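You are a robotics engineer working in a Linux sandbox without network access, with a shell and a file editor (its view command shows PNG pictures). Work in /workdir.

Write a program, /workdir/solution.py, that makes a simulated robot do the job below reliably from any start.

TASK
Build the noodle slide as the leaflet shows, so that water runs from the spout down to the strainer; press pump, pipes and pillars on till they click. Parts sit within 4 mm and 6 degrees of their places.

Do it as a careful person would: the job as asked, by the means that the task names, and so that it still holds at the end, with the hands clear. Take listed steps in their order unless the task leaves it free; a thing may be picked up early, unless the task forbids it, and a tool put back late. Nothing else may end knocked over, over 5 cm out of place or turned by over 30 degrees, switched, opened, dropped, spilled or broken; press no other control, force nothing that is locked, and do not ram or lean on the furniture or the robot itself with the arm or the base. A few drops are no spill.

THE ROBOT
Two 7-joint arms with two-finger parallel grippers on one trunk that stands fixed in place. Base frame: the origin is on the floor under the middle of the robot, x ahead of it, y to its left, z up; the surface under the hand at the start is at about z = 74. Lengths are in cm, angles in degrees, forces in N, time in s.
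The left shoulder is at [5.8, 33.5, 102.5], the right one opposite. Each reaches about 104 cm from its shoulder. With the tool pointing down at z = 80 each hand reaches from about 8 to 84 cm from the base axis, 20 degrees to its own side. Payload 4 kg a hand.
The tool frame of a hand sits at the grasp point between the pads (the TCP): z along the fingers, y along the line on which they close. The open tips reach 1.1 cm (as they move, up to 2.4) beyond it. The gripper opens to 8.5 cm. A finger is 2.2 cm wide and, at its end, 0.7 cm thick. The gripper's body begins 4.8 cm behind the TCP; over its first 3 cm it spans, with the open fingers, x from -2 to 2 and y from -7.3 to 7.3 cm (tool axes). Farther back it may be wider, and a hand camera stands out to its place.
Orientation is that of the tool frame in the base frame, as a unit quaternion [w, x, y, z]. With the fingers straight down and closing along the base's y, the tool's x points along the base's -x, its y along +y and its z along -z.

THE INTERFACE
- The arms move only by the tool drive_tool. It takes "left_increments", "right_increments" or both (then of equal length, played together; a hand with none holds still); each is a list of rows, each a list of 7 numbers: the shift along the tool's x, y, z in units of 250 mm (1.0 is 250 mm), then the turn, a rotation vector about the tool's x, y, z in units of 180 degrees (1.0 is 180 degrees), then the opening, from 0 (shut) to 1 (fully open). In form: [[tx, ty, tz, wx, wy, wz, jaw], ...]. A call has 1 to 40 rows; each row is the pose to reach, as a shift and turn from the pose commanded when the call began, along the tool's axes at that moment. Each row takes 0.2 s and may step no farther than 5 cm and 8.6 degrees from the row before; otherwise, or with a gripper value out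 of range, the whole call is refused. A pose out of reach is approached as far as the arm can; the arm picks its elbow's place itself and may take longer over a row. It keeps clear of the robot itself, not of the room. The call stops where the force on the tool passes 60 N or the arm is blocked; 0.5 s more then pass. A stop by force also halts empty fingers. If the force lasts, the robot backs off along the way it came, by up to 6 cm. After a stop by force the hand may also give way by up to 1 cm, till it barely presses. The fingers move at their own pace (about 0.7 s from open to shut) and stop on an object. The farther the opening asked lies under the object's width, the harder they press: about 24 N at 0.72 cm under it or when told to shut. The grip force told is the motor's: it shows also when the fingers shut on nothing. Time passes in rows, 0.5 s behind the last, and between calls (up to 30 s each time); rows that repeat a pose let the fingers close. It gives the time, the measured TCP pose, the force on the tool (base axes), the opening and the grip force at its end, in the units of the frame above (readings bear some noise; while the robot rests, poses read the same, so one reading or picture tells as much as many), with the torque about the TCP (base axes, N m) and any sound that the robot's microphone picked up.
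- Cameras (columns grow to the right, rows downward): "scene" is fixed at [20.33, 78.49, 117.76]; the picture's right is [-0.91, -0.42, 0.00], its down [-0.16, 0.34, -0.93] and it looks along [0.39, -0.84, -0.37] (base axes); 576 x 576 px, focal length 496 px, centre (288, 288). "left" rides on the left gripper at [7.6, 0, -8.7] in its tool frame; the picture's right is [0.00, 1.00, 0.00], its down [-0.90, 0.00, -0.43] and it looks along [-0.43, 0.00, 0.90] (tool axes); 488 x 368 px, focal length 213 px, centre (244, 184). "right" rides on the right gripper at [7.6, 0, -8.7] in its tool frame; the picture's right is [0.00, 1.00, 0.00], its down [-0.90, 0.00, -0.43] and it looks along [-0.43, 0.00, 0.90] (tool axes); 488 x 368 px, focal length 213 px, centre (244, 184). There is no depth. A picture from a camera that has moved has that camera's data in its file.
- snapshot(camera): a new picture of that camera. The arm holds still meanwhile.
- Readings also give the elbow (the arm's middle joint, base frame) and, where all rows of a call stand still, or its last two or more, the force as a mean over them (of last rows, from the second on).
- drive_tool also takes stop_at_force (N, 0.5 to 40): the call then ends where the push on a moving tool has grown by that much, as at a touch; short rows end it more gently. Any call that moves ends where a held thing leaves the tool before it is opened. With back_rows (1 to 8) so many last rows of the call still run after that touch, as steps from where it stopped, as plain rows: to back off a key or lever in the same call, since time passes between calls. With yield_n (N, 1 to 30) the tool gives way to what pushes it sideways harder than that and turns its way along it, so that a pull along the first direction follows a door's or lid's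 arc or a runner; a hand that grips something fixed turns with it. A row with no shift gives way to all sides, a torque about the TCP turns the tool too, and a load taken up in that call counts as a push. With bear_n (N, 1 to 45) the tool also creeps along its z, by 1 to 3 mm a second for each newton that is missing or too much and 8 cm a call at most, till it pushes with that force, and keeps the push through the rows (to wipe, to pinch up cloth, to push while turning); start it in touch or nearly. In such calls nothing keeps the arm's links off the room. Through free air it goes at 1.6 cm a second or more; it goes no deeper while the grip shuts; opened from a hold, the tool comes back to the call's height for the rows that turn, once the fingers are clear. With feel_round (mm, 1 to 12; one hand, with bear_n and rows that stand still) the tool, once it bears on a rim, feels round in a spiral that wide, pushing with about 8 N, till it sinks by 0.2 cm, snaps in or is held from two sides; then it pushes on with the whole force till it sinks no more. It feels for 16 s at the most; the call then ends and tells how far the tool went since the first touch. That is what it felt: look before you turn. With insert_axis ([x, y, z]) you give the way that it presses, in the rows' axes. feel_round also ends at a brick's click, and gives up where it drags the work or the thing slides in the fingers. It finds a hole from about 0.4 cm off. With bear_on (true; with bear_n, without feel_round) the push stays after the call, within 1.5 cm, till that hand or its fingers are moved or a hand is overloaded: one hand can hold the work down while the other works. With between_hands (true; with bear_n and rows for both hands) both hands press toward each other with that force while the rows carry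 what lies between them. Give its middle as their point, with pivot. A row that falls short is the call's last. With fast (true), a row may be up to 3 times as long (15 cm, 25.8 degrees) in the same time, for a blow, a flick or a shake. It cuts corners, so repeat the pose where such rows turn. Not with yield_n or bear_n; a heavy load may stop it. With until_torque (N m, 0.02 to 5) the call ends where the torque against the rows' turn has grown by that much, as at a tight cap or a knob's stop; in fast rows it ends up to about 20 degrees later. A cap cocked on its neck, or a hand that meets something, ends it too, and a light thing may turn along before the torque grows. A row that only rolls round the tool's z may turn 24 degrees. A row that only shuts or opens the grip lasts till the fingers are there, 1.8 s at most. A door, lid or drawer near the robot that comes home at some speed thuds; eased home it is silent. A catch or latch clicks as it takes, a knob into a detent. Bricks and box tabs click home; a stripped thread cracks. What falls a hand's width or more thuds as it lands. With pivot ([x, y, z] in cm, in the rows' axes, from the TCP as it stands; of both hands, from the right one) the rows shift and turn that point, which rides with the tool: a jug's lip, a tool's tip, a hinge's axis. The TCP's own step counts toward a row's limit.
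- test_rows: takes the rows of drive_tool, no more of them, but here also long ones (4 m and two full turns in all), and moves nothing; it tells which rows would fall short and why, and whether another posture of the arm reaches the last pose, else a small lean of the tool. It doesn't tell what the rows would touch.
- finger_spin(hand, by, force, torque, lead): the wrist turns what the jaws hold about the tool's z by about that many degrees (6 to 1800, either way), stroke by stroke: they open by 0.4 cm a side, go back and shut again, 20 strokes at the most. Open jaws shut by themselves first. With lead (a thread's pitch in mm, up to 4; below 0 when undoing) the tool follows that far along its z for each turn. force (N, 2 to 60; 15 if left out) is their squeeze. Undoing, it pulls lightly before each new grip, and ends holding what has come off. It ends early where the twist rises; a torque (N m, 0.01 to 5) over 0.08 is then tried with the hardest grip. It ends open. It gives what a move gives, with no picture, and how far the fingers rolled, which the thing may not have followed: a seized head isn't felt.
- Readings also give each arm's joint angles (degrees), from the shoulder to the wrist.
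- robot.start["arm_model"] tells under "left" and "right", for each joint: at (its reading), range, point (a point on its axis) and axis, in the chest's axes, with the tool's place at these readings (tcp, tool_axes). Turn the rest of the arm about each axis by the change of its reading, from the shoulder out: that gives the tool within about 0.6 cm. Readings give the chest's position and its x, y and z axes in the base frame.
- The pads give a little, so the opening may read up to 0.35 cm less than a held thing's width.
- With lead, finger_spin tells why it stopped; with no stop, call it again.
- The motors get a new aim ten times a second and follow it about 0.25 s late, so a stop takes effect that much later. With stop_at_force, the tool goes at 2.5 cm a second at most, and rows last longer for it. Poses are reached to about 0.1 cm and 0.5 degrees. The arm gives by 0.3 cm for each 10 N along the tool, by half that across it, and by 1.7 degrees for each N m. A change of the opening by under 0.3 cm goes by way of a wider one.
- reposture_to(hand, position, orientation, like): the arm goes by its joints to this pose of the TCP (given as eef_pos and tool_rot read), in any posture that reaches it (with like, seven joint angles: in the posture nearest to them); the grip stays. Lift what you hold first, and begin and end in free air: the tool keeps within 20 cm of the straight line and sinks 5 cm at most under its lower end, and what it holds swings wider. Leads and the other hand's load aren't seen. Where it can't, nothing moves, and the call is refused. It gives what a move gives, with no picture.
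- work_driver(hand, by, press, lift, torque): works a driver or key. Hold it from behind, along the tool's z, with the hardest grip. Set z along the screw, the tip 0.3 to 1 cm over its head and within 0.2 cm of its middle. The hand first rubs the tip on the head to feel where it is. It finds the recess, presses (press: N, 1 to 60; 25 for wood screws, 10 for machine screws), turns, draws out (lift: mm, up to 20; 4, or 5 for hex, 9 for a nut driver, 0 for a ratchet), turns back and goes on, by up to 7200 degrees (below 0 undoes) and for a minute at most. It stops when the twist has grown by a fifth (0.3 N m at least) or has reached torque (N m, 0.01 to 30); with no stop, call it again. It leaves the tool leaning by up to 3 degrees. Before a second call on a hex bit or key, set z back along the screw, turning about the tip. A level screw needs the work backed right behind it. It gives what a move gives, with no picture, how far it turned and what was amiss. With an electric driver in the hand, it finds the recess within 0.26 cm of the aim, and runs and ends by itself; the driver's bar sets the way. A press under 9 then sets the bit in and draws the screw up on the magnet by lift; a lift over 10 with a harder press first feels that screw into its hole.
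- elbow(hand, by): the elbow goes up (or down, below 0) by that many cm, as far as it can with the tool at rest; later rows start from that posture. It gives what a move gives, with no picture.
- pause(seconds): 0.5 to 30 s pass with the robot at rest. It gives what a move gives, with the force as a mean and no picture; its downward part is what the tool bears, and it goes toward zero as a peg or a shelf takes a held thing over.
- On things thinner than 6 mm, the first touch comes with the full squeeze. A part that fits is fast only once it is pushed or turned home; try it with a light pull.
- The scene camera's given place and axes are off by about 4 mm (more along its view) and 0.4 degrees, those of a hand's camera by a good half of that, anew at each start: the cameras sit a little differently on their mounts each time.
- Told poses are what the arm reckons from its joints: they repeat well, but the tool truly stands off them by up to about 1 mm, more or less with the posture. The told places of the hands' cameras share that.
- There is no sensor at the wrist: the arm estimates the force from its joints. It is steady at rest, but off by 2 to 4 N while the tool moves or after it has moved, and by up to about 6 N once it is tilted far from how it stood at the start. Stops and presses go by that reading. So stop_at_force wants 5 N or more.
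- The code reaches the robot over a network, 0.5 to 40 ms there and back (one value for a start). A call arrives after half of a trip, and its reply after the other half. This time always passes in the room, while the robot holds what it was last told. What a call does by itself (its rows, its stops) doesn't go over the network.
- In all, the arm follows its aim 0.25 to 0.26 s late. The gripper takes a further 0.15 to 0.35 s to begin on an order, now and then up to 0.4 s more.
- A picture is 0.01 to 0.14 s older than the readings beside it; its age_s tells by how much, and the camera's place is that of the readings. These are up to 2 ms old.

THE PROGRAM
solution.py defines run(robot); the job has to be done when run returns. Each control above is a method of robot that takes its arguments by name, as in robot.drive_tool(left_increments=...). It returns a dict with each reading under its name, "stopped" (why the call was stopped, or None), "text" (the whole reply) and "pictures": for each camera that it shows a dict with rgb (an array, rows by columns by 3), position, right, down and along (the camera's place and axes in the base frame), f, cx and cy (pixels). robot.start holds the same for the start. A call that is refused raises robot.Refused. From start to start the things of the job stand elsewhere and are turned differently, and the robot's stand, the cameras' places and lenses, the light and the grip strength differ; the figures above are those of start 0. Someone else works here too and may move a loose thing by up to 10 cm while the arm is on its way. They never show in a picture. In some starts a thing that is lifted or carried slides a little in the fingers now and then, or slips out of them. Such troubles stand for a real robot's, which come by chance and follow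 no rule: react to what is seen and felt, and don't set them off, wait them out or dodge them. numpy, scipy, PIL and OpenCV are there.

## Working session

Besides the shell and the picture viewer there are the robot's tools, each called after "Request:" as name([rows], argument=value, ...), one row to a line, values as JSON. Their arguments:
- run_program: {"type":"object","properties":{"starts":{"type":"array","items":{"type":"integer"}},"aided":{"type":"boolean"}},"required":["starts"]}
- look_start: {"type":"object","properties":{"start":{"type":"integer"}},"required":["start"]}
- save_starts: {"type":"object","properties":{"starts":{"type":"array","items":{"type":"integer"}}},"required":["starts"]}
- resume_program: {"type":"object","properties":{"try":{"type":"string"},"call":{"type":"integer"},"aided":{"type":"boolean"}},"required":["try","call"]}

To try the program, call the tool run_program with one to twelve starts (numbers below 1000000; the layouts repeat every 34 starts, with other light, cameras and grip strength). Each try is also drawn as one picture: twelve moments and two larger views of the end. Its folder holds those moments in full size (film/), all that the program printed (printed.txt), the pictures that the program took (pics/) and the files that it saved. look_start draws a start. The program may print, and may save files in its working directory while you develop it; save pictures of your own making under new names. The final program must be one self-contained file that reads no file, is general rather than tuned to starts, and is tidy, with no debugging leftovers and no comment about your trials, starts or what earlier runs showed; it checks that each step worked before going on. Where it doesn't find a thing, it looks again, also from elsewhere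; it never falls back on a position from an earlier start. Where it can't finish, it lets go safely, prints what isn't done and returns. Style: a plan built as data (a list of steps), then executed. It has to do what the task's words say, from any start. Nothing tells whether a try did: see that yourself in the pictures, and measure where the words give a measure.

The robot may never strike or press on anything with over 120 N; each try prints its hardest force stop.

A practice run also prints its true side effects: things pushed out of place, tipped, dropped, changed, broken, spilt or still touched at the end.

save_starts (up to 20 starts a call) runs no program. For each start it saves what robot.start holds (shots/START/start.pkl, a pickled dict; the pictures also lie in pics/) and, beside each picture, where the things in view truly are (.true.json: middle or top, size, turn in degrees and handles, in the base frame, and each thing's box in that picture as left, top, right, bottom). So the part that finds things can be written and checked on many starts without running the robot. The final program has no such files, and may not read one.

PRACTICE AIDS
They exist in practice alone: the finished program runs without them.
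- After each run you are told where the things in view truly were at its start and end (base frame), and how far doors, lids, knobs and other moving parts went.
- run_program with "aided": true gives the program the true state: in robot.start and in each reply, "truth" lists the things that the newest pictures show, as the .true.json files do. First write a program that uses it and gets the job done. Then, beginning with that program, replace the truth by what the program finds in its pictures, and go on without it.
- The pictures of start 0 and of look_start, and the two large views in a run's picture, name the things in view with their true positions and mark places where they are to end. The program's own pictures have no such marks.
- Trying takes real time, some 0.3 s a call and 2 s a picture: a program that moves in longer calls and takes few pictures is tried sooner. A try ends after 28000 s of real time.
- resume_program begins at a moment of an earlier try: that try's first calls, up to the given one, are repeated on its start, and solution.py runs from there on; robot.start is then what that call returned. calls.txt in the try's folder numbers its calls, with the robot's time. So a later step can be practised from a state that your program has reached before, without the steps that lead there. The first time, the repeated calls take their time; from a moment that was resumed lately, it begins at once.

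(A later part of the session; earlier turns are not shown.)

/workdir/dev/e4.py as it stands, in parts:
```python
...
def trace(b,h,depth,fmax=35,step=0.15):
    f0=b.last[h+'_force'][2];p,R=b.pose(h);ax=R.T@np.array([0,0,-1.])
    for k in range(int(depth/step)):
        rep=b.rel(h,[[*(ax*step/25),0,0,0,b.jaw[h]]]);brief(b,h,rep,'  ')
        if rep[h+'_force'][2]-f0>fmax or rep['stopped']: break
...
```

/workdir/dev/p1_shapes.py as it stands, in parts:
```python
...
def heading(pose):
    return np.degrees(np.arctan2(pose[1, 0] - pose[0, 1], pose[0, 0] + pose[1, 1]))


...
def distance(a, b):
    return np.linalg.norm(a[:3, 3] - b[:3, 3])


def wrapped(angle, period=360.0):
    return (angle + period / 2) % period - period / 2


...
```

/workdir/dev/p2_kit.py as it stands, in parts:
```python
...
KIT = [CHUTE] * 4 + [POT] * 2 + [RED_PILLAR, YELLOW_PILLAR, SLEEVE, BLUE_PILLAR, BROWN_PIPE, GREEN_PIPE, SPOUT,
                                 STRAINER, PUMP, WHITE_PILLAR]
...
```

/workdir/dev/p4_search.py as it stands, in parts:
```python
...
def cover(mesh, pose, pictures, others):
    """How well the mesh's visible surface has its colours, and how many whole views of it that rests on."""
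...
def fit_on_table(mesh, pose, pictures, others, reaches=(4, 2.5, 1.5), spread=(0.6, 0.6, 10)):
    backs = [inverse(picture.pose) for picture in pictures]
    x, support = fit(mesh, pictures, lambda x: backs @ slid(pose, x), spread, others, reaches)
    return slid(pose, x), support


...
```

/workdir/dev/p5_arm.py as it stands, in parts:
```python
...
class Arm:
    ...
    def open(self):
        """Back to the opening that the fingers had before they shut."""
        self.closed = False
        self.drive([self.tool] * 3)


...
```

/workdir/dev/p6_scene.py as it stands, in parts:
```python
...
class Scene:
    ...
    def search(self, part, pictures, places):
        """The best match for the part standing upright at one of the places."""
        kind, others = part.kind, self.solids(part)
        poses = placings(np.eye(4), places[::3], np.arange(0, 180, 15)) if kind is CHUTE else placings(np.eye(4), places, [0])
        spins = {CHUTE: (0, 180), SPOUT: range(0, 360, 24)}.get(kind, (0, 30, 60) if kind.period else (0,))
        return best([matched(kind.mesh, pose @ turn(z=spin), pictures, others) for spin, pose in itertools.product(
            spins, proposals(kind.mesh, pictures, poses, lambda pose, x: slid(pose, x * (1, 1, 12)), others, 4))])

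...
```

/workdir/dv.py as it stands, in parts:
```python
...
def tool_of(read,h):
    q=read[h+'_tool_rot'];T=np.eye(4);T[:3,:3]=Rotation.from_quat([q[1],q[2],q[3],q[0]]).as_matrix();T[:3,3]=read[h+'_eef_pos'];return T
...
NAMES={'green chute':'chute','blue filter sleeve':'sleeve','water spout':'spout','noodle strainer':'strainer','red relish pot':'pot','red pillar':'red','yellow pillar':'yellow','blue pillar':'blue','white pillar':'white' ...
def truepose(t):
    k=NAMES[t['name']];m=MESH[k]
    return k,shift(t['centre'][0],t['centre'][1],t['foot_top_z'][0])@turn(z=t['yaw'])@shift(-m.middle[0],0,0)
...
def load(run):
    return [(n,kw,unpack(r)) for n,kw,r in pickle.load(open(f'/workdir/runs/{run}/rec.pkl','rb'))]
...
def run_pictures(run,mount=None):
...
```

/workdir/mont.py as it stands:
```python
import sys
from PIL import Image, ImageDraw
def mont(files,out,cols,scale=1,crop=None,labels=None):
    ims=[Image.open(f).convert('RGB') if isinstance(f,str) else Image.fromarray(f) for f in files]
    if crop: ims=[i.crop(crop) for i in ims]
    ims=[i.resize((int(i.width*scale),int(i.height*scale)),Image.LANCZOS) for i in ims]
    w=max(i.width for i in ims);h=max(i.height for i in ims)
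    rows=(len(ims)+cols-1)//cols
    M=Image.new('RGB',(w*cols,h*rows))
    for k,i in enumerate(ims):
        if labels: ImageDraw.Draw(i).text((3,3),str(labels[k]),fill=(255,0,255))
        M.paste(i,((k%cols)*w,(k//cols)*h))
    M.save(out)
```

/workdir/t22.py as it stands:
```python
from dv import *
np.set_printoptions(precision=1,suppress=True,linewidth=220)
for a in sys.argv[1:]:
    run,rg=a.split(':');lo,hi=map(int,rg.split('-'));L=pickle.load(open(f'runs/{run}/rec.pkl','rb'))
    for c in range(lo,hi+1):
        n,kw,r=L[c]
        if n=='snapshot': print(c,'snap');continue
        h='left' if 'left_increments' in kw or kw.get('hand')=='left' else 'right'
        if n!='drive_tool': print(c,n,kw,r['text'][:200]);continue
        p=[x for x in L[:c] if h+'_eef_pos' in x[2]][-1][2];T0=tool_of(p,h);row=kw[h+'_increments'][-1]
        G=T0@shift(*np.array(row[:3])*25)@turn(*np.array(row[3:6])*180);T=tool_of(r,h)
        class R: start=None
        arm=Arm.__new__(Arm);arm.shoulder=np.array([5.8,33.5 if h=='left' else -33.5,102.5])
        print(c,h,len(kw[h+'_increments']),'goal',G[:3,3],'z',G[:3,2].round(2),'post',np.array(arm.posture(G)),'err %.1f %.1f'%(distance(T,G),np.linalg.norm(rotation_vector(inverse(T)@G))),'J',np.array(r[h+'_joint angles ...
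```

```bash
cd /workdir && cat > t23.py <<'E'
from dv import *
np.set_printoptions(precision=0,suppress=True,linewidth=220)
for pat in sys.argv[1:]:
  for d in sorted(glob.glob(f'runs/{pat}*')):
    L=pickle.load(open(d+'/rec.pkl','rb'));out=[]
    for h in('left','right'):
        J=np.array([r[h+'_joint angles'] for n,kw,r in L if h+'_joint angles' in r]);
        out.append(f'{J.min(0)} {J.max(0)}')
    print(d[5:],*out)
E
python t23.py 016; python - <<'E'
import pickle
s=pickle.load(open('/workdir/shots/0/start.pkl','rb'))
for h in ('left','right'):
    for j in s['arm_model'][h]['joints'] if 'joints' in s['arm_model'][h] else [s['arm_model'][h]]: print(h,j)
E
python t22.py 016_start35:1-32 | grep right
```

```text
016_start11 [ -51.  -15.  -46.   26.  -42.   22. -109.] [ 53.  73.  50. 146.  39. 102. 140.] [-83. -57. -74.  28. -37.  32. -95.] [176.  68. 148. 122.  79. 104. 144.]
016_start12 [ -25.   -7.  -31.   25.  -40.   18. -102.] [ 62.  70.  56. 138.  25. 105. 140.] [ -26.  -13.  -18.   23.  -56.   26. -143.] [ 78.  76.  88. 126.  15. 110. 107.]
016_start13 [-25. -34. -45.  27. -49.  23. -65.] [ 89.  62.  80. 135.  33. 109. 149.] [-146.  -40. -131.   26.  -40.   21.  -92.] [ 41.  69.  18. 128.  50. 101. 134.]
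016_start14 [-14.  -1. -20.  25. -30.  47. -83.] [ 72.  70.  77. 107.  19. 105. 137.] [ -71.   -6.  -81.   23.  -23.   34. -116.] [ 54.  76.  66. 124.  46.  99. 149.]
016_start16 [ -5.   1. -32.  27. -59.  29. -74.] [ 72.  71.  87. 118.  13. 100. 140.] [-74.   5. -85.  24.  -9.  34. -83.] [ 41.  73.  22. 116.  38.  98. 136.]
016_start17 [-50.  -6. -52.  22. -12.  29. -98.] [ 40.  79.  24. 115.  50. 103. 145.] [-54.  -6. -57.  24. -16.  30. -79.] [ 59.  74.  31. 118.  35. 100. 145.]
016_start18 [ -4.   6. -22.  26. -32.  47. -72.] [ 55.  68.  63.  97.  18.  94. 140.] [ -21.    0.  -36.   23.  -55.   27. -148.] [ 66.  72.  43. 117.  19. 106. 142.]
016_start19 [-15. -11. -40.  24. -39.  24. -80.] [ 59.  70.  48. 122.  22.  99. 146.] [ -75.  -10.  -71.   27.  -17.   16. -104.] [ 61.  65.  22. 138.  50. 105. 138.]
016_start3 [-32. -60. -41.  27. -35.  37. -92.] [176.  68. 150. 119.  80. 106. 148.] [-69. -54. -69.  25. -25.  25. -83.] [175.  68. 152. 124.  78. 106. 143.]
016_start34 [-18.  -3. -42.  26. -36.  43. -73.] [ 53.  68.  48. 109.  21. 102. 146.] [-55.  -3. -56.  25. -14.  25. -83.] [ 53.  72.  25. 122.  33. 107. 144.]
016_start35 [-16.  -6. -23.  26. -47.  26. -70.] [ 66.  69.  80. 121.  23. 115. 143.] [ -14.  -72.  -10.   25.  -38.   24. -149.] [176.  71. 125. 128.  74. 107. 111.]
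016_start9 [-64.  -6. -65.  22. -11.  26. -94.] [ 42.  74.  15. 119.  50.  94. 142.] [-85.  -6. -84.  25. -11.  29. -86.] [ 36.  74.   4. 125.  58. 103. 137.]
left {'at': [-27.18, 20.08, -66.1, 88.8, 18.4, 83.07, 140.2], 'range': [[-175.0, 175.0], [-126.0, 126.0], [-175.0, 175.0], [2.0, 145.0], [-175.0, 175.0], [-117.0, 117.0], [-175.0, 175.0]], 'point': [[6.0, 33.0, -12.84], [5.75, 33.48, 0.0], [11.89, 37.35, 19.76], [17.95, 40.17, 39.72], [33.47, 26.43, 37.43], [41.53, 19.68, 36.17], [41.53, 19.64, 19.42]], 'axis': [[0.0, 0.0, -1.0], [-0.4568, 0.8895, 0.0], [0.3054, 0.1569, 0.9392], [0.5787, 0.7527, -0.3139], [0.7624, -0.636, -0.1193], [0.6405, 0.7679, -0.0005], [0.0007, -0.0012, -1.0]], 'slides': [False, False, False, False, False, False, False], 'tcp': [41.54, 19.63, 5.22], 'tool_axes': [[-1.0, 0.0006, -0.0007], [0.0006, 1.0, -0.0012], [0.0007, -0.0012, -1.0]]}
right {'at': [-8.24, 31.08, -46.76, 75.56, 22.26, 82.67, 142.82], 'range': [[-175.0, 175.0], [-126.0, 126.0], [-175.0, 175.0], [2.0, 145.0], [-175.0, 175.0], [-117.0, 117.0], [-175.0, 175.0]], 'point': [[6.0, -33.0, -12.84], [5.92, -33.53, 0.0], [16.58, -35.72, 18.02], [27.0, -36.79, 36.27], [43.15, -23.83, 33.83], [51.52, -17.47, 32.46], [51.48, -17.47, 15.72]], 'axis': [[0.0, 0.0, 1.0], [0.1433, 0.9897, 0.0], [-0.511, 0.074, -0.8564], [-0.5193, 0.7674, 0.3761], [-0.7908, -0.5983, 0.1289], [-0.6033, 0.7975, 0.0006], [0.0015, 0.0004, 1.0]], 'slides': [False, False, False, False, False, False, False], 'tcp': [51.46, -17.47, 1.51], 'tool_axes': [[-1.0, 0.0012, 0.0015], [0.0012, 1.0, -0.0004], [-0.0015, -0.0004, -1.0]]}
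1 right 21 goal [ 36. -52. 108.] z [-0.  0. -1.] post [50.8 80.1 -6.5] err 0.0 0.1 J [-0.2  6.3 36.8 94.6 -3.9 80.4 12.4] E [ 11.  -33.7 144.3] 
12 right 5 goal [ 48.7 -48.  108. ] z [ 0.4 -0.  -0.9] post [ 47.1  52.4 -32.1] err 0.1 0.2 J [  1.4   3.7  30.8 102.2 -17.   53.7  36.6] E [  9.  -33.6 144.4] 
14 right 6 goal [ 71.6 -48.  108.1] z [ 0.4  0.  -0.9] post [ 64.2  63.4 -17.4] err 0.1 0.3 J [ -1.5  34.9  29.7  59.7 -28.3  67.1  29.3] E [ 30.3 -34.2 136.8] 
16 right 8 goal [ 68.6 -16.1 108.1] z [ 0.4 -0.  -0.9] post [62.5 61.9 21.9] err 0.2 0.3 J [ 38.3  31.7  36.4  66.8 -15.6  61.7  -5.7] E [ 24.  -19.6 138.1] 
18 right 5 goal [ 48.7 -24.1 108.1] z [ 0.4 -0.  -0.9] post [45.9 51.  21.9] err 0.1 0.6 J [ 54.4  -0.4  38.4 106.1   8.5  50.2 -20. ] E [  6.6 -33.3 144.6] 
20 right 7 goal [56.9 -8.6 96.1] z [-0.1  0.1 -1. ] post [62.9 78.5 62.5] err 0.1 0.6 J [ 40.2  43.3  36.1  64.5 -27.7  83.2 -46.9] E [ 28.7 -14.7 132.8] 
21 right 2 goal [57.  -8.5 90.4] z [-0.1  0.1 -1. ] post [61.  70.3 61.9] err 0.2 0.2 J [ 40.1  45.5  34.5  70.4 -29.2  74.9 -44.6] E [ 29.6 -14.  131.7] 
23 right 2 goal [57.  -8.5 96.1] z [-0.1  0.1 -1. ] post [63.  78.4 62.5] err 0.1 0.1 J [ 40.5  43.   36.8  65.  -28.4  82.6 -46.3] E [ 28.5 -14.7 133. ] 
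24 right 6 goal [52.3 -8.1 96. ] z [ 0.2 -0.  -1. ] post [54.  56.9 34.7] err 0.1 0.3 J [ 51.9  29.5  32.   88.4 -12.9  57.4 -18.3] E [ 19.5 -16.8 138.9] 
25 right 4 goal [52.3 -8.1 84.1] z [ 0.2 -0.  -1. ] post [49.8 38.6 37.9] err 0.1 0.2 J [ 49.2  38.7  28.1  97.7 -19.6  39.4 -13.5] E [ 23.8 -13.3 135.1] 
27 right 5 goal [52.4 -8.1 96.1] z [ 0.2 -0.  -1. ] post [54.  56.9 34.9] err 0.1 0.2 J [ 51.8  29.2  32.2  88.5 -12.9  57.3 -18.1] E [ 19.4 -17.  139. ] 
28 right 14 goal [ 57.6 -14.3  96. ] z [-0.1  0.4 -0.9] post [  58.5   71.1 -102.9] err 0.1 0.4 J [  3.3  36.9  -4.4  76.1 -24.1  70.2 101.6] E [ 31.2 -32.1 136.2] 
29 right 6 goal [ 57.6 -14.3  80.7] z [-0.1  0.4 -0.9] post [  54.8   52.8 -114.4] err 0.1 0.3 J [  2.4  48.8  -6.2  85.  -26.4  51.1 111.3] E [ 37.6 -32.2 130.3] 
31 right 6 goal [ 57.7 -14.3  96.1] z [-0.1  0.4 -0.9] post [  58.7   71.3 -103. ] err 0.0 0.1 J [  3.8  36.9  -4.2  75.7 -23.7  70.4 101.7] E [ 31.2 -31.9 136.2] 
32 right 18 goal [ 36. -52. 108.] z [-0. -0. -1.] post [50.8 80.1 -6.5] err 0.0 0.3 J [-7.   6.2 28.9 94.4 -2.9 80.5 11.1] E [ 10.7 -34.2 144.3] 
```

```bash
cd /workdir && cat > t24.py <<'E'
from dv import *
import subprocess
for pat in sys.argv[1:]:
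  for d in sorted(glob.glob(f'runs/{pat}*')):
    L=pickle.load(open(d+'/rec.pkl','rb'))
    for h in('left','right'):
        cs=[c for c,(n,kw,r) in enumerate(L) if h+'_increments' in kw]
        bad=[i for i,c in enumerate(cs) if L[c][2][h+'_joint angles'][1]<-20]
        if bad:
            print(d,h)
            for c in cs[max(bad[0]-6,0):bad[0]+2]:
                r=L[c][2];print('  ',c,len(L[c][1][h+'_increments']),np.round(r[h+'_eef_pos']),np.round(tool_of(r,h)[:3,2],1),np.round(r[h+'_joint angles']))
E
python t24.py 016
```

```text
runs/016_start11 right
   395 5 [ 46. -37. 108.] [ 0.4 -0.  -0.9] [ 52.  -9.  53. 110.   9.  50.  -3.]
   397 6 [ 69. -37. 108.] [ 0.4  0.  -0.9] [ 24.  33.  52.  71. -37.  66.  27.]
   399 8 [ 67.  -5. 108.] [ 0.4  0.  -0.9] [ 56.  41.  58.  59. -30.  70.  -9.]
   401 5 [ 46. -13. 108.] [ 0.4  0.  -0.9] [105.  13.  84. 102.  -4.  53. -22.]
   403 10 [ 36. -52. 108.] [ 0.  0. -1.] [110.  -7. 142.  95.   4.  80.   6.]
   416 5 [ 38. -32. 108.] [ 0.4 -0.  -0.9] [123.  24. 148. 120. -26.  60.  33.]
   418 6 [ 61. -32. 108.] [ 0.4 -0.  -0.9] [140. -23. 123.  88.  29.  56. -22.]
   420 8 [ 59.  -4. 108.] [ 0.4  0.  -0.9] [176. -47.  94.  75.  70.  89. -70.]
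runs/016_start13 left
   73 5 [32. -4. 84.] [ 0. -0. -1.] [ 65.  34.  16. 102. -13.  45.   6.]
   74 4 [32. -4. 96.] [-0. -0. -1.] [66. 24. 17. 93. -8. 64.  2.]
   75 10 [ 40.  34. 108.] [ 0.4 -0.  -0.9] [ 48. -20.  35. 118.  19.  55. -20.]
   77 6 [ 63.  34. 108.] [ 0.4  0.  -0.9] [ 32.  22.  49.  85. -25.  57.  21.]
   79 6 [ 60.  12. 108.] [ 0.4 -0.  -0.9] [ 60.  26.  51.  81. -16.  58. -10.]
   81 5 [ 40.  20. 108.] [ 0.4 -0.  -0.9] [ 89. -14.  45. 114.  31.  60. -55.]
   83 8 [ 36.  52. 108.] [ 0. -0. -1.] [ 84. -34.  80.  95.  33.  91. -31.]
   93 15 [ 32. -10.  95.] [-0.  0. -1.] [ 81.  34.  38.  84. -21.  70.  32.]
runs/016_start13 right
   28 5 [47.  7. 96.] [ 0.2  0.  -1. ] [ 27.  41. -40.  73.  36.  71. -70.]
   29 14 [53.  0. 96.] [-0.1  0.4 -0.9] [-11.  59. -79.  77.  41.  68.  41.]
   30 5 [53.  0. 84.] [-0.1  0.4 -0.9] [-10.  67. -71.  85.  48.  54.  40.]
   32 5 [53.  0. 96.] [-0.1  0.4 -0.9] [-11.  59. -79.  77.  41.  68.  41.]
   33 18 [ 36. -52. 108.] [ 0.  0. -1.] [-88.  18. -74.  92.  17.  83. -12.]
   84 5 [ 40. -36. 108.] [ 0.4 -0.  -0.9] [-120.   21. -131.  116.   24.   56.  -18.]
   86 6 [ 63. -36. 108.] [ 0.4 -0.  -0.9] [-146.  -29. -114.   83.  -40.   64.   35.]
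   88 8 [ 60.  -4. 108.] [ 0.4 -0.  -0.9] [-113.  -40. -108.   70.  -36.   69.   -4.]
runs/016_start3 left
   293 5 [ 46.  14. 108.] [ 0.4 -0.  -0.9] [ 51.   4.  18. 102.  15.  54. -40.]
   295 10 [ 36.  52. 108.] [ 0. -0. -1.] [16.  8. 57. 95. -7. 81. 17.]
   305 5 [ 38.  33. 108.] [ 0.4  0.  -0.9] [ 34. -18.  22. 119.  14.  54. -18.]
   307 6 [ 61.  32. 108.] [ 0.4 -0.  -0.9] [ 27.  17.  37.  88. -16.  54.  13.]
   309 6 [ 58.  11. 108.] [ 0.4  0.  -0.9] [ 54.  22.  37.  82.  -4.  57. -21.]
   311 5 [ 38.  19. 108.] [ 0.4  0.  -0.9] [ 73. -11.  30. 114.  26.  59. -53.]
   313 8 [ 36.  52. 108.] [-0. -0. -1.] [ 82. -23.  91.  95.  23.  85. -18.]
   323 5 [ 47.  34. 108.] [ 0.4  0.  -0.9] [ 81. -16.  68. 110.  24.  53. -21.]
runs/016_start3 right
   322 9 [ 36. -52. 108.] [-0.  0. -1.] [10.  7. 49. 95. -6. 81. 15.]
   332 5 [ 47. -36. 108.] [ 0.4 -0.  -0.9] [ 27.  -4.  30. 109.   1.  49.   4.]
   334 6 [ 70. -36. 108.] [ 0.4  0.  -0.9] [ 16.  30.  34.  69. -24.  61.  18.]
   336 8 [ 67.  -4. 108.] [ 0.4 -0.  -0.9] [ 48.  39.  39.  54. -16.  69. -19.]
   338 5 [ 47. -12. 108.] [ 0.4  0.  -0.9] [ 78.   8.  47.  99.   9.  54. -36.]
   340 10 [ 36. -52. 108.] [ 0.  0. -1.] [ 82. -16.  99.  95.  16.  82. -10.]
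   350 5 [ 42. -43. 108.] [ 0.4 -0.  -0.9] [ 56. -22.  57. 114.  21.  55.  -6.]
   352 6 [ 65. -43. 108.] [ 0.4  0.  -0.9] [128. -34. 114.  79.  36.  62. -13.]
runs/016_start35 right
   145 13 [ 36. -52. 108.] [-0.  0. -1.] [11.  8. 51. 95. -6. 81. 15.]
   155 5 [ 45. -51. 108.] [ 0.4 -0.  -0.9] [ 11.   1.  48. 105. -18.  55.  44.]
   157 6 [ 68. -51. 108.] [ 0.4  0.  -0.9] [  2.  34.  44.  66. -38.  69.  40.]
   159 8 [ 65. -19. 108.] [ 0.4  0.  -0.9] [ 47.  28.  50.  78. -22.  59.   3.]
   161 5 [ 45. -27. 108.] [ 0.4  0.  -0.9] [ 71. -11.  50. 112.  21.  53. -29.]
   163 6 [ 36. -52. 108.] [-0. -0. -1.] [ 82. -18.  97.  95.  18.  83. -12.]
   184 7 [ 58. -43.  96.] [-0. -0. -1.] [136. -46. 118.  78.  40.  80. -23.]
   185 3 [ 58. -43.  89.] [ 0.  0. -1.] [136. -50. 120.  85.  44.  71. -27.]
```

```bash
cd /workdir && cat > t25.py <<'E'
from dv import *
for a in sys.argv[1:]:
    run,rg=a.split(':');lo,hi=map(int,rg.split('-'));L=pickle.load(open(f'runs/{run}/rec.pkl','rb'))
    for c in range(lo,hi+1):
        n,kw,r=L[c]
        if n!='drive_tool': print(c,n);continue
        h='left' if 'left_increments' in kw else 'right'
        print(c,h,len(kw[h+'_increments']),r['t'],r[h+'_eef_pos'],'w',r[h+'_grip_width'],r[h+'_grip_force'],r[h+'_force'],r.get('heard'),r['stopped'])
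E
python t25.py 016_start3:171-178 016_start3:241-247; grep -v "^ *File\|^ *\^\|^ *~" runs/016_start3/printed.txt | head -30 | cut -c1-200; sed -n 95,160p runs/016_start3/trace.txt | cut -c1-200 | grep -v "relocate\|stop_at"
```

```text
171 right 1 259.7 [68.3, -24.34, 87.07] w 3.56 0.0 [-1.9, 0.1, 0.7] None None
172 snapshot
173 right 3 261.6 [68.3, -24.33, 87.07] w 2.01 24.5 [-1.8, 0.2, 0.8] None None
174 snapshot
175 right 5 263.3 [68.25, -24.39, 99.01] w 0.0 20.7 [-1.3, 0.6, -0.9] None None
176 right 6 264.0 [68.21, -24.4, 99.07] w 0.0 19.9 [-0.3, -1.5, 0.5] None stopped in row 1 (right hand): the held thing left the tool; the commanded pose is now the measured one
177 right 3 265.7 [68.21, -24.39, 99.02] w 3.46 0.1 [0.2, -1.2, 0.1] None None
178 right 5 267.2 [68.22, -24.33, 106.07] w 3.46 0.1 [-1.1, -0.2, 0.0] None None
241 snapshot
242 right 3 347.4 [61.44, -33.12, 83.01] w 2.01 24.9 [-1.2, 0.1, 1.4] None None
243 snapshot
244 right 5 349.1 [61.54, -33.12, 95.04] w 0.0 19.8 [-1.3, -0.7, 2.0] None None
245 right 7 349.8 [61.53, -32.85, 94.94] w 0.0 20.3 [-0.4, 2.9, 0.7] None stopped in row 1 (right hand): the held thing left the tool; the commanded pose is now the measured one
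246 right 3 351.6 [61.54, -33.13, 95.03] w 3.46 0.1 [-0.3, 1.3, 0.7] None None
247 right 5 353.1 [61.48, -33.06, 102.1] w 3.46 0.1 [-1.7, 0.3, -0.5] None None
press the white pillar onto the white peg: the right hand stopped: stopped in row 1 (right hand): the held thing left the tool; the commanded pose is now the measured one
press the yellow pillar onto the yellow peg: the right hand stopped: stopped in row 1 (right hand): the held thing left the tool; the commanded pose is now the measured one
press the red pillar onto the red peg: the red pillar isn't to be seen
press the red pillar onto the red peg: the red pillar isn't to be seen
press the red pillar onto the red peg: the red pillar isn't to be seen
press the red pillar onto the red peg: the red pillar isn't to be seen
press the red pillar onto the red peg: the red pillar isn't to be seen
press the red pillar onto the red peg: the right hand fell short of its aim
press the red pillar onto the red peg: the red pillar isn't to be seen
press the red pillar onto the red peg: the red pillar isn't to be seen
not done: press the red pillar onto the red peg
Traceback (most recent call last):
<run_path>.Setback: the left hand fell short of its aim
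[209]     check_hold -> ([ 0.05  0.03  0.28  0.04 -0.45  0.1 ] 0.47)  
[209]     track_basin -> True <[51.61  2.05 74.  ] yaw-0.1 lean0.0> 
[211]     seat -> True gap 0.11 10s
[214]     track_basin -> True <[51.63  1.98 74.  ] yaw-0.1 lean0.0> 
[214]     check_seat -> ([-0.13  0.    0.09] 0.43 -0.25 0.22)  
[214] attempt  press the blue pillar onto the blue peg 0
[214] pick  T(0.1 right blue pillar <[ 69.54 -12.88  74.  ] yaw24.1 lean0.0> tilt0 o3.5 [0.  0.  5.4] 180 180)
[224]     pick ->  w2.01 hold <[ 0.1  -0.05  0.06] yaw0.8 lean0.1> 7s
[228]     check_hold -> ([-0.07  0.04  0.29  0.14  0.26  0.15] 0.49)  
[228]     track_basin -> True <[51.76  1.98 74.  ] yaw-0.1 lean0.0> 
[230]     seat -> True gap 0.02 6s
[233]     track_basin -> True <[51.72  1.93 74.  ] yaw-0.1 lean0.0> 
[233]     check_seat -> ([-0.13 -0.02  0.13] 0.31 -0.63 0.27)  
[233] attempt  press the yellow pillar onto the yellow peg 0
[233] pick  T(0.2 right yellow pillar <[ 61.3 -33.1  74. ] yaw37.1 lean0.0> tilt0 o3.5 [0. 0. 9.] 180 180)
[243]     pick ->  w2.01 hold <[ 0.02 -0.1   0.05] yaw-0.2 lean0.6> 7s
[245]       {} -> [61.53, -32.85, 94.94] F[-0.4, 2.9, 0.7] w0.0 stopped in row 1 (right hand): the held thing left the tool; the comma 
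[245]    !! seat the right hand stopped: stopped in row 1 (right hand): the held thing left the tool; the commanded pose is now the measured one
[245]    !! attempt the right hand stopped: stopped in row 1 (right hand): the held thing left the tool; the commanded pose is now the measured one
[245] recover 
[265]     track_basin -> True <[51.64  1.98 74.  ] yaw-0.2 lean0.0> 
[265]     find_parts ->  chute:[73.7 33.3] chute:[47.7 41.2] chute:[54.7 28.8] chute:[40.6 28.5] red pillar:None yellow pillar:[ 61.5 -33.2] brown pipe:[ 60.  -26.1] spout:[34.1 18.2] 
[265] attempt  press the yellow pillar onto the yellow peg 0
[265] pick  T(0.2 right yellow pillar <[ 61.46 -33.23  74.  ] yaw34.8 lean0.0> tilt0 o3.5 [0. 0. 9.] 180 180)
[274]     pick ->  w2.01 hold <[-0.03 -0.02  0.03] yaw-0.0 lean0.3> 9s
[278]     check_hold -> ([-0.03  0.01  0.74  0.24 -0.1   0.02] 0.57)  
[278]     track_basin -> True <[51.74  1.96 74.  ] yaw-0.3 lean0.0> 
[280]     seat -> True gap 0.11 10s
[283]     track_basin -> True <[51.77  1.98 74.  ] yaw-0.3 lean0.0> 
[283]     check_seat -> ([-0.15 -0.01  0.2 ] 0.43 -0.10 0.29)  
[283] attempt  press the red pillar onto the red peg 0
[283]    !! attempt the red pillar isn't to be seen
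[283] recover 
[303]     track_basin -> True <[51.63  1.98 74.  ] yaw-0.3 lean0.0> 
[303]     find_parts ->  chute:[73.7 33.3] chute:[47.8 41.1] chute:[54.7 28.8] chute:[40.7 28.5] red pillar:None brown pipe:[ 59.9 -26.1] spout:[34.1 18.3] 
[303] attempt  press the red pillar onto the red peg 0
[303]    !! attempt the red pillar isn't to be seen
[303] recover 
[321]     track_basin -> True <[51.62  1.96 74.  ] yaw-0.1 lean0.0> 
[321]     find_parts ->  chute:[73.7 33.3] chute:[47.8 41.1] chute:[54.7 28.8] chute:[40.7 28.4] red pillar:None brown pipe:[ 60.  -26.1] spout:[34.2 18.3] 
[321] attempt  press the red pillar onto the red peg 1
[321]    !! attempt the red pillar isn't to be seen
[321] recover 
[339]     track_basin -> True <[51.62  1.93 74.  ] yaw-0.2 lean0.0> 
[339]     find_parts ->  chute:[73.7 33.3] chute:[47.8 41.2] chute:[54.7 28.9] chute:[40.7 28.5] red pillar:None brown pipe:[ 59.9 -26.1] spout:[34.2 18.3] 
[339] attempt  press the red pillar onto the red peg 1
[339]    !! attempt the red pillar isn't to be seen
[339] recover 
[357]     track_basin -> True <[51.63  1.97 74.  ] yaw-0.1 lean0.0> 
[357]     find_parts ->  chute:[73.7 33.3] chute:[47.7 41.2] chute:[54.7 28.8] chute:[40.6 28.5] red pillar:None brown pipe:[ 59.9 -26.1] spout:[34.1 18.3] 
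[357] attempt  press the red pillar onto the red peg 2
[357]    !! attempt the red pillar isn't to be seen
[357] recover 
[372]    !! recover the right hand fell short of its aim
```

View /workdir/runs/016_start3/film.png

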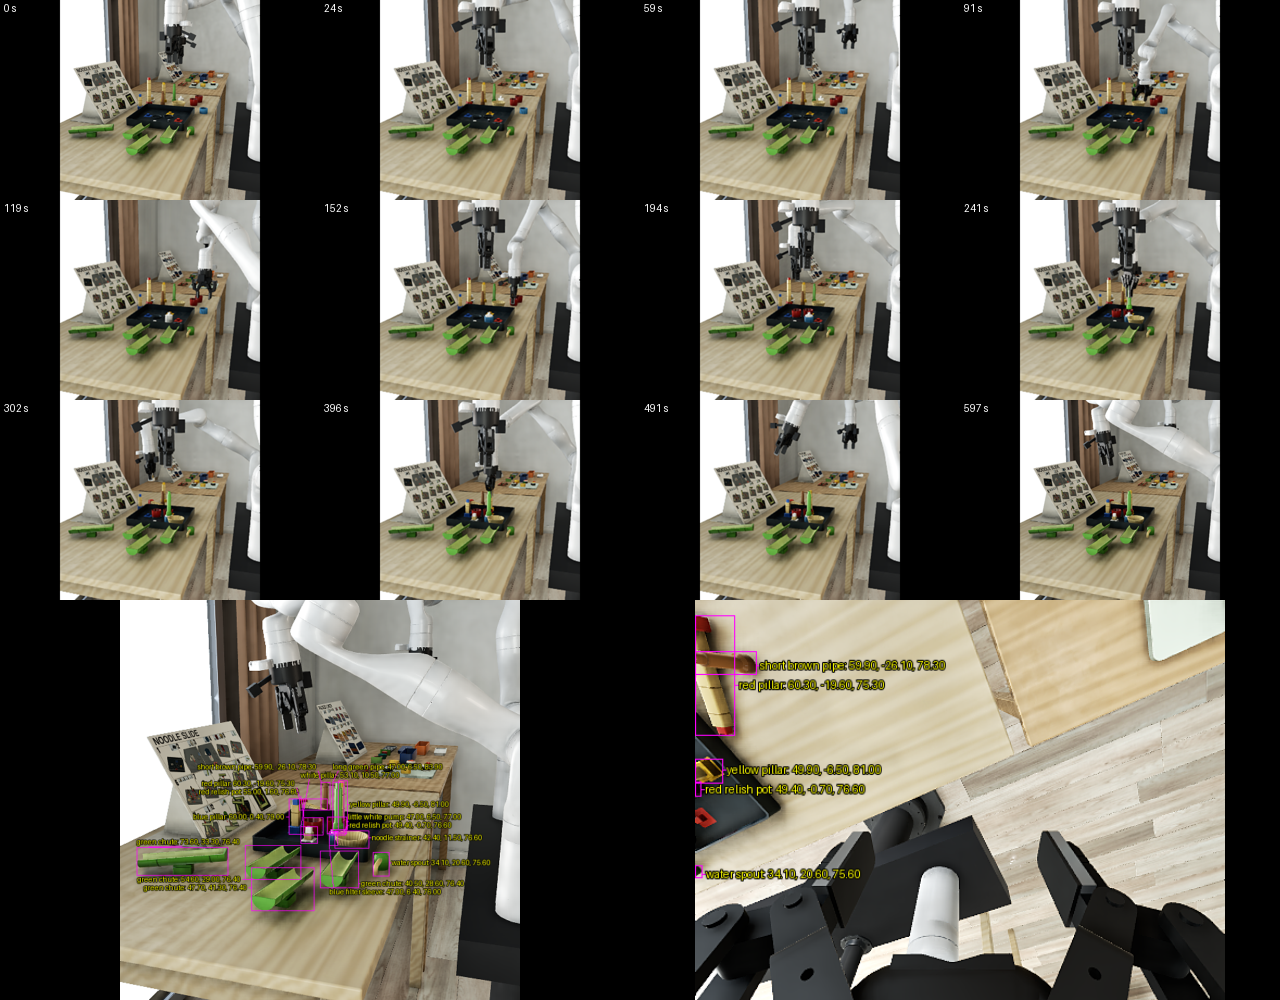

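```bash
cd /workdir && for r in 11 17 34; do echo == $r; grep -n "find_parts" runs/016_start$r/trace.txt | head -2 | cut -c1-420; grep "relocate.*None\|isn't to be" runs/016_start$r/trace.txt | cut -c1-150; done; echo; awk '/attempt.*yellow pillar/{f=1} f' runs/016_start18/trace.txt | head -32 | cut -c1-170;  awk '/attempt.*strainer/{f=1} f' runs/016_start35/trace.txt | head -16 | cut -c1-170
```

```text
== 11
2:[20]     find_parts ->  chute:[56.2 34.9] chute:[65.6 34.9] chute:[49.8 38.9] chute:None red pot:[ 63.  -35.1] red pot:[ 38.1 -40. ] red pillar:[ 46.5 -14.7] yellow pillar:[70.2  4.5] blue sleeve:[ 33.2 -24.6] blue pillar:[ 54.1 -34.6] brown pipe:[ 53.1 -41.4] green pipe:[ 55.8 -20.6] spout:[31.4 38. ] strainer:[ 65.5 -24.6] pump:[ 50.  -22.5] white pillar:[ 39.9 -26.9] 28s
169:[321]     find_parts ->  chute:[40.2 33.7] brown pipe:[ 52.9 -41.2] spout:[31.2 38.1] 
[304]    !! attempt the chute isn't to be seen
== 17
2:[20]     find_parts ->  chute:[67.1 35.8] chute:[53.7 34.4] chute:[78.1 41.1] chute:[45.7 39.4] red pot:[ 51.3 -35.1] red pot:[ 65.8 -21.8] red pillar:[ 64.8 -12.4] yellow pillar:[ 79.  -27.6] blue sleeve:[ 39.9 -15.2] blue pillar:[ 75.7 -14.2] brown pipe:[ 67.4 -28.4] green pipe:[ 58.1 -32.6] spout:None strainer:[ 51.2 -17.1] pump:[ 43.7 -26.8] white pillar:[ 64.4 -38.8] 20s
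193:[360]     find_parts ->  spout:[36.9 16.6] 4s
[340]    !! attempt the spout isn't to be seen
== 34
2:[20]     find_parts ->  chute:[77.8 29.7] chute:[51.8 25.5] chute:[64.8 28.1] chute:[43.9 24.9] red pot:[ 76.4 -41.3] red pot:[ 41. -40.] red pillar:[71.1 16.9] yellow pillar:[ 66.7 -32.4] blue sleeve:[ 45.5 -48.1] blue pillar:[ 74.7 -19.2] brown pipe:[76.2 -6.9] green pipe:[ 51.8 -35.4] spout:[33.1  9.3] strainer:None pump:[ 37.9 -16.7] white pillar:[ 72.9 -28.9] 21s
56:[140]     find_parts ->  chute:[77.9 29.6] chute:[51.9 25.4] chute:[64.9 28.1] chute:[44.  24.8] red pillar:[71.2 16.8] yellow pillar:[ 66.8 -32.5] blue pillar:[ 74.8 -19.4] brown pipe:[76.3 -7. ] green pipe:[ 51.8 -35.4] spout:[33.2  9.3] strainer:[ 47.3 -27.1] white pillar:[ 73.  -29.1] 
[121]    !! attempt the strainer isn't to be seen

[197] attempt  press the yellow pillar onto the yellow peg 0
[197] pick  T(3.1 right yellow pillar <[ 89.14 -38.17  74.  ] yaw64.0 lean0.0> tilt30 o3.5 [0. 0. 9.] 90 270)
[201]     relocate ->  yellow pillar<[ 89.37 -38.21  74.  ] yaw154.2 lean0.0> 
[203]       {'stop_at_force': 9.0} -> [89.39, -38.18, 82.98] F[1.3, -1.9, 0.7] w3.48  
[205]     relocate ->  yellow pillar<[ 89.61 -37.82  74.  ] yaw132.1 lean0.0> 
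[207]     pick ->  w2.0 hold <[ 0.03 -0.39  0.05] yaw-22.6 lean0.4> 7s
[211]     check_hold -> ([ 0.37  0.01 -0.01 -0.01  0.28 -0.03] 0.26)  
[211]     track_basin -> True <[ 61.49 -12.98  74.  ] yaw-0.0 lean0.0> 
[213]       {'stop_at_force': 8.0} -> [60.4, -21.64, 84.78] F[-0.7, 0.3, 0.5] w2.0 stopped in row 5 (right hand): the force on the tool changed by as muc 
[214]       {'bear_n': 12.0} -> [60.45, -21.64, 84.76] F[-1.2, -0.7, 11.4] w2.0  
[215]       {'bear_n': 8.0, 'feel_round': 5} -> [59.64, -21.36, 84.63] F[1.6, -0.5, 7.4] w2.0  
[215]     seat -> False gap 1.27 28s
[219]     check_hold -> ([-0.03  0.01 -0.01 -0.02  3.1  -0.01] 0.25)  
[219]     track_basin -> True <[ 61.58 -12.92  74.  ] yaw0.1 lean0.0> 
[221]       {'stop_at_force': 8.0} -> [60.42, -21.66, 84.81] F[1.0, 0.3, 0.5] w2.0 stopped in row 5 (right hand): the force on the tool changed by as muc 
[222]       {'bear_n': 12.0} -> [60.49, -21.6, 84.79] F[-0.9, -1.2, 10.9] w2.0  
[223]       {'bear_n': 8.0, 'feel_round': 5} -> [60.59, -22.16, 84.78] F[2.4, 2.2, 6.4] w2.0  
[223]     seat -> False gap 1.42 30s
[227]     check_hold -> ([ 0.33 -0.   -0.01  0.04  0.18  0.1 ] 0.22)  
[227]     track_basin -> True <[ 61.59 -12.97  74.  ] yaw0.1 lean0.0> 
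[229]       {'stop_at_force': 8.0} -> [60.48, -21.9, 84.77] F[1.7, 0.0, 0.7] w2.0 stopped in row 4 (right hand): the force on the tool changed by as muc 
[230]       {'bear_n': 12.0} -> [60.55, -21.91, 84.77] F[-0.4, -1.3, 12.5] w2.0  
[231]       {'bear_n': 8.0, 'feel_round': 5} -> [60.28, -22.44, 84.75] F[3.8, -0.3, 7.4] w2.0  
[231]     seat -> False gap 1.55 29s
[231]    !! attempt the yellow pillar doesn't go on
[231] recover 
[235]    !! check_hold the yellow pillar has shifted in the fingers
[237]       {'stop_at_force': 8.0} -> [88.94, -37.89, 82.98] F[0.2, -1.3, 0.4] w2.0 stopped in row 9 (right hand): the force on the tool changed by as muc 
[239]    !! set_down the yellow pillar has shifted in the fingers
[239]    !! recover the yellow pillar has shifted in the fingers
[239] recover 
[260]     track_basin -> True <[ 61.59 -12.93  74.  ] yaw-0.1 lean0.0> 
[124] attempt  set the strainer into the large ring 0
[124] pick  T(4.5 right strainer <[ 47.83 -30.86  74.  ] yaw-5.6 lean0.0> tilt6 o8.5 [0.  0.  4.2] 195 135)
[128]     relocate ->  strainer<[ 47.81 -30.67  74.  ] yaw-170.6 lean0.0> 
[130]       {'stop_at_force': 9.0} -> [47.79, -30.71, 78.22] F[-0.2, -0.3, 1.7] w8.53  
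[132]     relocate ->  strainer<[ 47.82 -30.73  74.  ] yaw-170.6 lean0.0> 
[134]     pick ->  w7.77 hold <[-0.    0.01  0.02] yaw0.0 lean0.4> 8s
[138]     check_hold -> ([-0.07  0.   -0.01  0.03 -0.43  0.02] 0.18)  
[138]     track_basin -> True <[56.45 -8.62 74.  ] yaw-0.7 lean0.0> 
[140]       {'stop_at_force': 8.0} -> [47.56, 1.05, 78.59] F[1.1, 0.0, 1.0] w7.63 stopped in row 9 (right hand): the force on the tool changed by as muc 
[140]     seat -> True gap -0.17 8s
[143]     track_basin -> True <[56.51 -8.67 74.  ] yaw-0.8 lean0.0> 
[143]    !! check_seat the strainer doesn't sit right
[143]    !! attempt the strainer doesn't sit right
[143] recover 
[162]     track_basin -> True <[56.45 -8.8  74.  ] yaw-0.8 lean0.0> 
[162]     find_parts ->  chute:[54.4 23.7] chute:[75.5 27.7] chute:[62.2 19.2] chute:[45.5 21.7] red pillar:[ 65.2 -28.1] yellow pillar:[ 68.3 -47.4] blue pillar:[ 47.3 -
```

```bash
cd /workdir && nproc && cat > t26.py <<'E'
from dv import *
import re
from multiprocessing import Pool
np.set_printoptions(precision=2,suppress=True,linewidth=200)
def one(run):
    P,mount=run_pictures(run);by={p.call:p for p in P};tr=open(f'runs/{run}/trace.txt').read().split('\n');out=[]
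    for i,l in enumerate(tr):
        m=re.match(r'\[(\d+)\]\s+pick ->  w',l)
        if not m: continue
        c=int(m[1]);j=i
        while ' pick  T(' not in tr[j]: j-=1
        name=re.search(r'T\([\d.]+ \w+ ([a-z ]+) <',tr[j])[1];kind=[k for k in KIT if k.name==name][0];tilt=re.search(r'tilt(\d+)',tr[j])[1]
        calls=[k for k in sorted(by) if k<=c][-3:];row=[]
        for k in calls:
            p=by[k];T=[(KIND[a],b) for a,b in (truepose(t) for t in p.truth if t['name'] in NAMES)]
            own=[b for a,b in T if a is kind]
            if not own: row.append(None);continue
            pose=min(own,key=lambda b:distance(b,by[c].tool));oth=[(a.mesh,b) for a,b in T if b is not pose]
            q,s=fit_on_table(kind.mesh,pose,[p],oth);sh,v=cover(kind.mesh,q,[p],oth)
            row.append((s,sh,v,s*sh*v/(v+.3),np.linalg.norm((q-pose)[:2,3]),abs(wrapped(heading(q)-heading(pose),kind.period)) if kind.period else 0))
        out.append((run,c,name,tilt,row))
    return out
if __name__=='__main__':
    runs=[d[5:] for pat in sys.argv[1:] for d in sorted(glob.glob(f'runs/{pat}*'))]
    R=sum(Pool(4).map(one,runs),[]);pickle.dump(R,open('close.pkl','wb'))
    for name in sorted({r[2] for r in R}):
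        for k in range(3):
            A=np.array([r[4][k] for r in R if r[2]==name and r[4][k]])
            print(f'{name:14s}',k,len(A),'min',A.min(0)[:4],'med',np.median(A,0),'max',A.max(0)[4:])
E
OMP_NUM_THREADS=1 timeout 570 python t26.py 016 015
```

```text
2
```

```bash
cd /workdir && sed -i 's/R=sum(Pool(4).map(one,runs),\[\])/R=sum(map(one,runs),[])/' t26.py && time OMP_NUM_THREADS=1 timeout 200 python t26.py 016_start18 | head -8
```

```text
blue pillar    0 1 min [0.57 0.65 1.   0.28] med [0.57 0.65 1.   0.28 0.15 0.36] max [0.15 0.36]
blue pillar    1 1 min [0.49 0.78 0.95 0.29] med [0.49 0.78 0.95 0.29 0.07 0.4 ] max [0.07 0.4 ]
blue pillar    2 1 min [0.36 0.75 0.72 0.19] med [0.36 0.75 0.72 0.19 0.08 4.14] max [0.08 4.14]
blue sleeve    0 1 min [0.48 0.67 1.   0.25] med [0.48 0.67 1.   0.25 0.12 0.  ] max [0.12 0.  ]
blue sleeve    1 1 min [0.32 0.59 1.   0.14] med [0.32 0.59 1.   0.14 0.15 0.  ] max [0.15 0.  ]
blue sleeve    2 1 min [0.27 0.59 0.97 0.12] med [0.27 0.59 0.97 0.12 0.1  0.  ] max [0.1 0. ]
brown pipe     0 1 min [0.45 0.96 1.   0.33] med [0.45 0.96 1.   0.33 0.18 0.  ] max [0.18 0.  ]
brown pipe     1 1 min [0.42 0.93 0.96 0.3 ] med [0.42 0.93 0.96 0.3  0.17 0.  ] max [0.17 0.  ]
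real	0m5.390s
user	0m4.490s
sys	0m0.832s
```

```bash
cd /workdir && pkill -f t26.py; time OMP_NUM_THREADS=1 timeout 400 python t26.py 016 015 013 012
```

```text
blue pillar    0 21 min [0.   0.05 0.   0.  ] med [0.57 0.76 1.   0.28 0.09 0.27] max [0.24 1.42]
blue pillar    1 21 min [0.45 0.68 0.92 0.26] med [0.59 0.83 0.99 0.39 0.11 0.34] max [0.26 1.77]
blue pillar    2 21 min [0.26 0.68 0.68 0.14] med [0.47 0.86 0.76 0.29 0.1  0.45] max [0.22 4.14]
blue sleeve    0 21 min [0.   0.05 0.   0.  ] med [0.48 0.62 1.   0.23 0.05 0.  ] max [0.12 0.  ]
blue sleeve    1 21 min [0.31 0.46 0.92 0.12] med [0.41 0.6  1.   0.19 0.08 0.  ] max [0.16 0.  ]
blue sleeve    2 21 min [0.23 0.36 0.82 0.08] med [0.32 0.52 0.95 0.12 0.07 0.  ] max [0.16 0.  ]
brown pipe     0 20 min [0.   0.05 0.   0.  ] med [0.44 0.96 1.   0.33 0.05 0.  ] max [0.18 0.  ]
brown pipe     1 20 min [0.35 0.89 0.87 0.25] med [0.46 0.96 0.97 0.34 0.1  0.  ] max [0.2 0. ]
brown pipe     2 20 min [0.18 0.71 0.67 0.1 ] med [0.27 0.86 0.76 0.16 0.08 0.  ] max [0.17 0.  ]
chute          0 80 min [0.   0.05 0.   0.  ] med [0.46 0.91 1.   0.31 0.08 0.19] max [0.31 1.36]
chute          1 80 min [0.34 0.83 0.66 0.25] med [0.51 0.95 0.92 0.35 0.08 0.25] max [0.31 1.03]
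chute          2 80 min [0.25 0.83 0.62 0.17] med [0.47 0.93 0.77 0.31 0.07 0.24] max [0.21 0.67]
green pipe     0 23 min [0.   0.05 0.   0.  ] med [0.48 0.94 1.   0.34 0.05 0.  ] max [0.28 0.  ]
green pipe     1 23 min [0.47 0.9  0.92 0.34] med [0.54 0.95 0.95 0.39 0.09 0.  ] max [0.22 0.  ]
green pipe     2 23 min [0.35 0.88 0.82 0.24] med [0.41 0.93 0.87 0.29 0.1  0.  ] max [0.24 0.  ]
pump           0 21 min [0.   0.05 0.   0.  ] med [0.33 0.82 1.   0.21 0.07 0.  ] max [0.26 0.  ]
pump           1 21 min [0.22 0.48 1.   0.08] med [0.31 0.72 1.   0.17 0.08 0.  ] max [0.33 0.  ]
pump           2 21 min [0.16 0.27 0.84 0.04] med [0.27 0.6  0.91 0.12 0.1  0.  ] max [0.24 0.  ]
red pillar     0 21 min [0.   0.05 0.   0.  ] med [0.54 0.78 1.   0.34 0.09 0.24] max [0.21 4.14]
red pillar     1 21 min [0.47 0.58 0.91 0.25] med [0.57 0.82 0.94 0.36 0.1  0.5 ] max [0.25 1.2 ]
red pillar     2 21 min [0.37 0.62 0.75 0.16] med [0.53 0.87 0.82 0.34 0.11 0.44] max [0.26 2.92]
red pot        0 42 min [0.   0.05 0.   0.  ] med [0.5  0.9  1.   0.35 0.07 0.  ] max [0.39 0.  ]
red pot        1 42 min [0.32 0.57 1.   0.17] med [0.54 0.91 1.   0.36 0.1  0.  ] max [0.26 0.  ]
red pot        2 42 min [0.22 0.42 0.92 0.12] med [0.52 0.79 0.95 0.3  0.09 0.  ] max [0.26 0.  ]
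spout          0 20 min [0.   0.05 0.   0.  ] med [0.5  0.73 1.   0.29 0.06 0.85] max [0.16 4.35]
spout          1 20 min [0.32 0.41 0.95 0.12] med [0.51 0.76 1.   0.31 0.07 0.51] max [0.17 1.67]
spout          2 20 min [0.3  0.39 0.86 0.11] med [0.44 0.73 0.91 0.26 0.08 0.35] max [0.17 1.29]
strainer       0 22 min [0.   0.05 0.   0.  ] med [0.44 0.92 1.   0.31 0.07 0.  ] max [0.37 0.  ]
strainer       1 22 min [0.1  0.69 0.99 0.05] med [0.37 0.88 1.   0.23 0.08 0.  ] max [0.2 0. ]
strainer       2 22 min [0.15 0.75 0.95 0.09] med [0.32 0.88 0.97 0.21 0.09 0.  ] max [0.3 0. ]
white pillar   0 22 min [0.   0.05 0.   0.  ] med [0.5  0.72 1.   0.28 0.08 0.37] max [0.24 2.46]
white pillar   1 22 min [0.24 0.37 1.   0.07] med [0.46 0.7  1.   0.25 0.1  0.42] max [0.24 0.75]
white pillar   2 22 min [0.25 0.34 0.86 0.06] med [0.44 0.7  0.9  0.22 0.08 0.33] max [0.28 1.5 ]
yellow pillar  0 23 min [0.   0.05 0.   0.  ] med [0.49 0.93 1.   0.32 0.11 0.58] max [0.26 4.18]
yellow pillar  1 23 min [0.43 0.74 0.89 0.28] med [0.53 0.93 0.95 0.38 0.12 0.31] max [0.23 1.01]
yellow pillar  2 23 min [0.3  0.77 0.72 0.17] med [0.51 0.91 0.81 0.34 0.12 0.32] max [0.24 1.6 ]
real	1m28.834s
user	1m25.362s
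sys	0m3.312s
```

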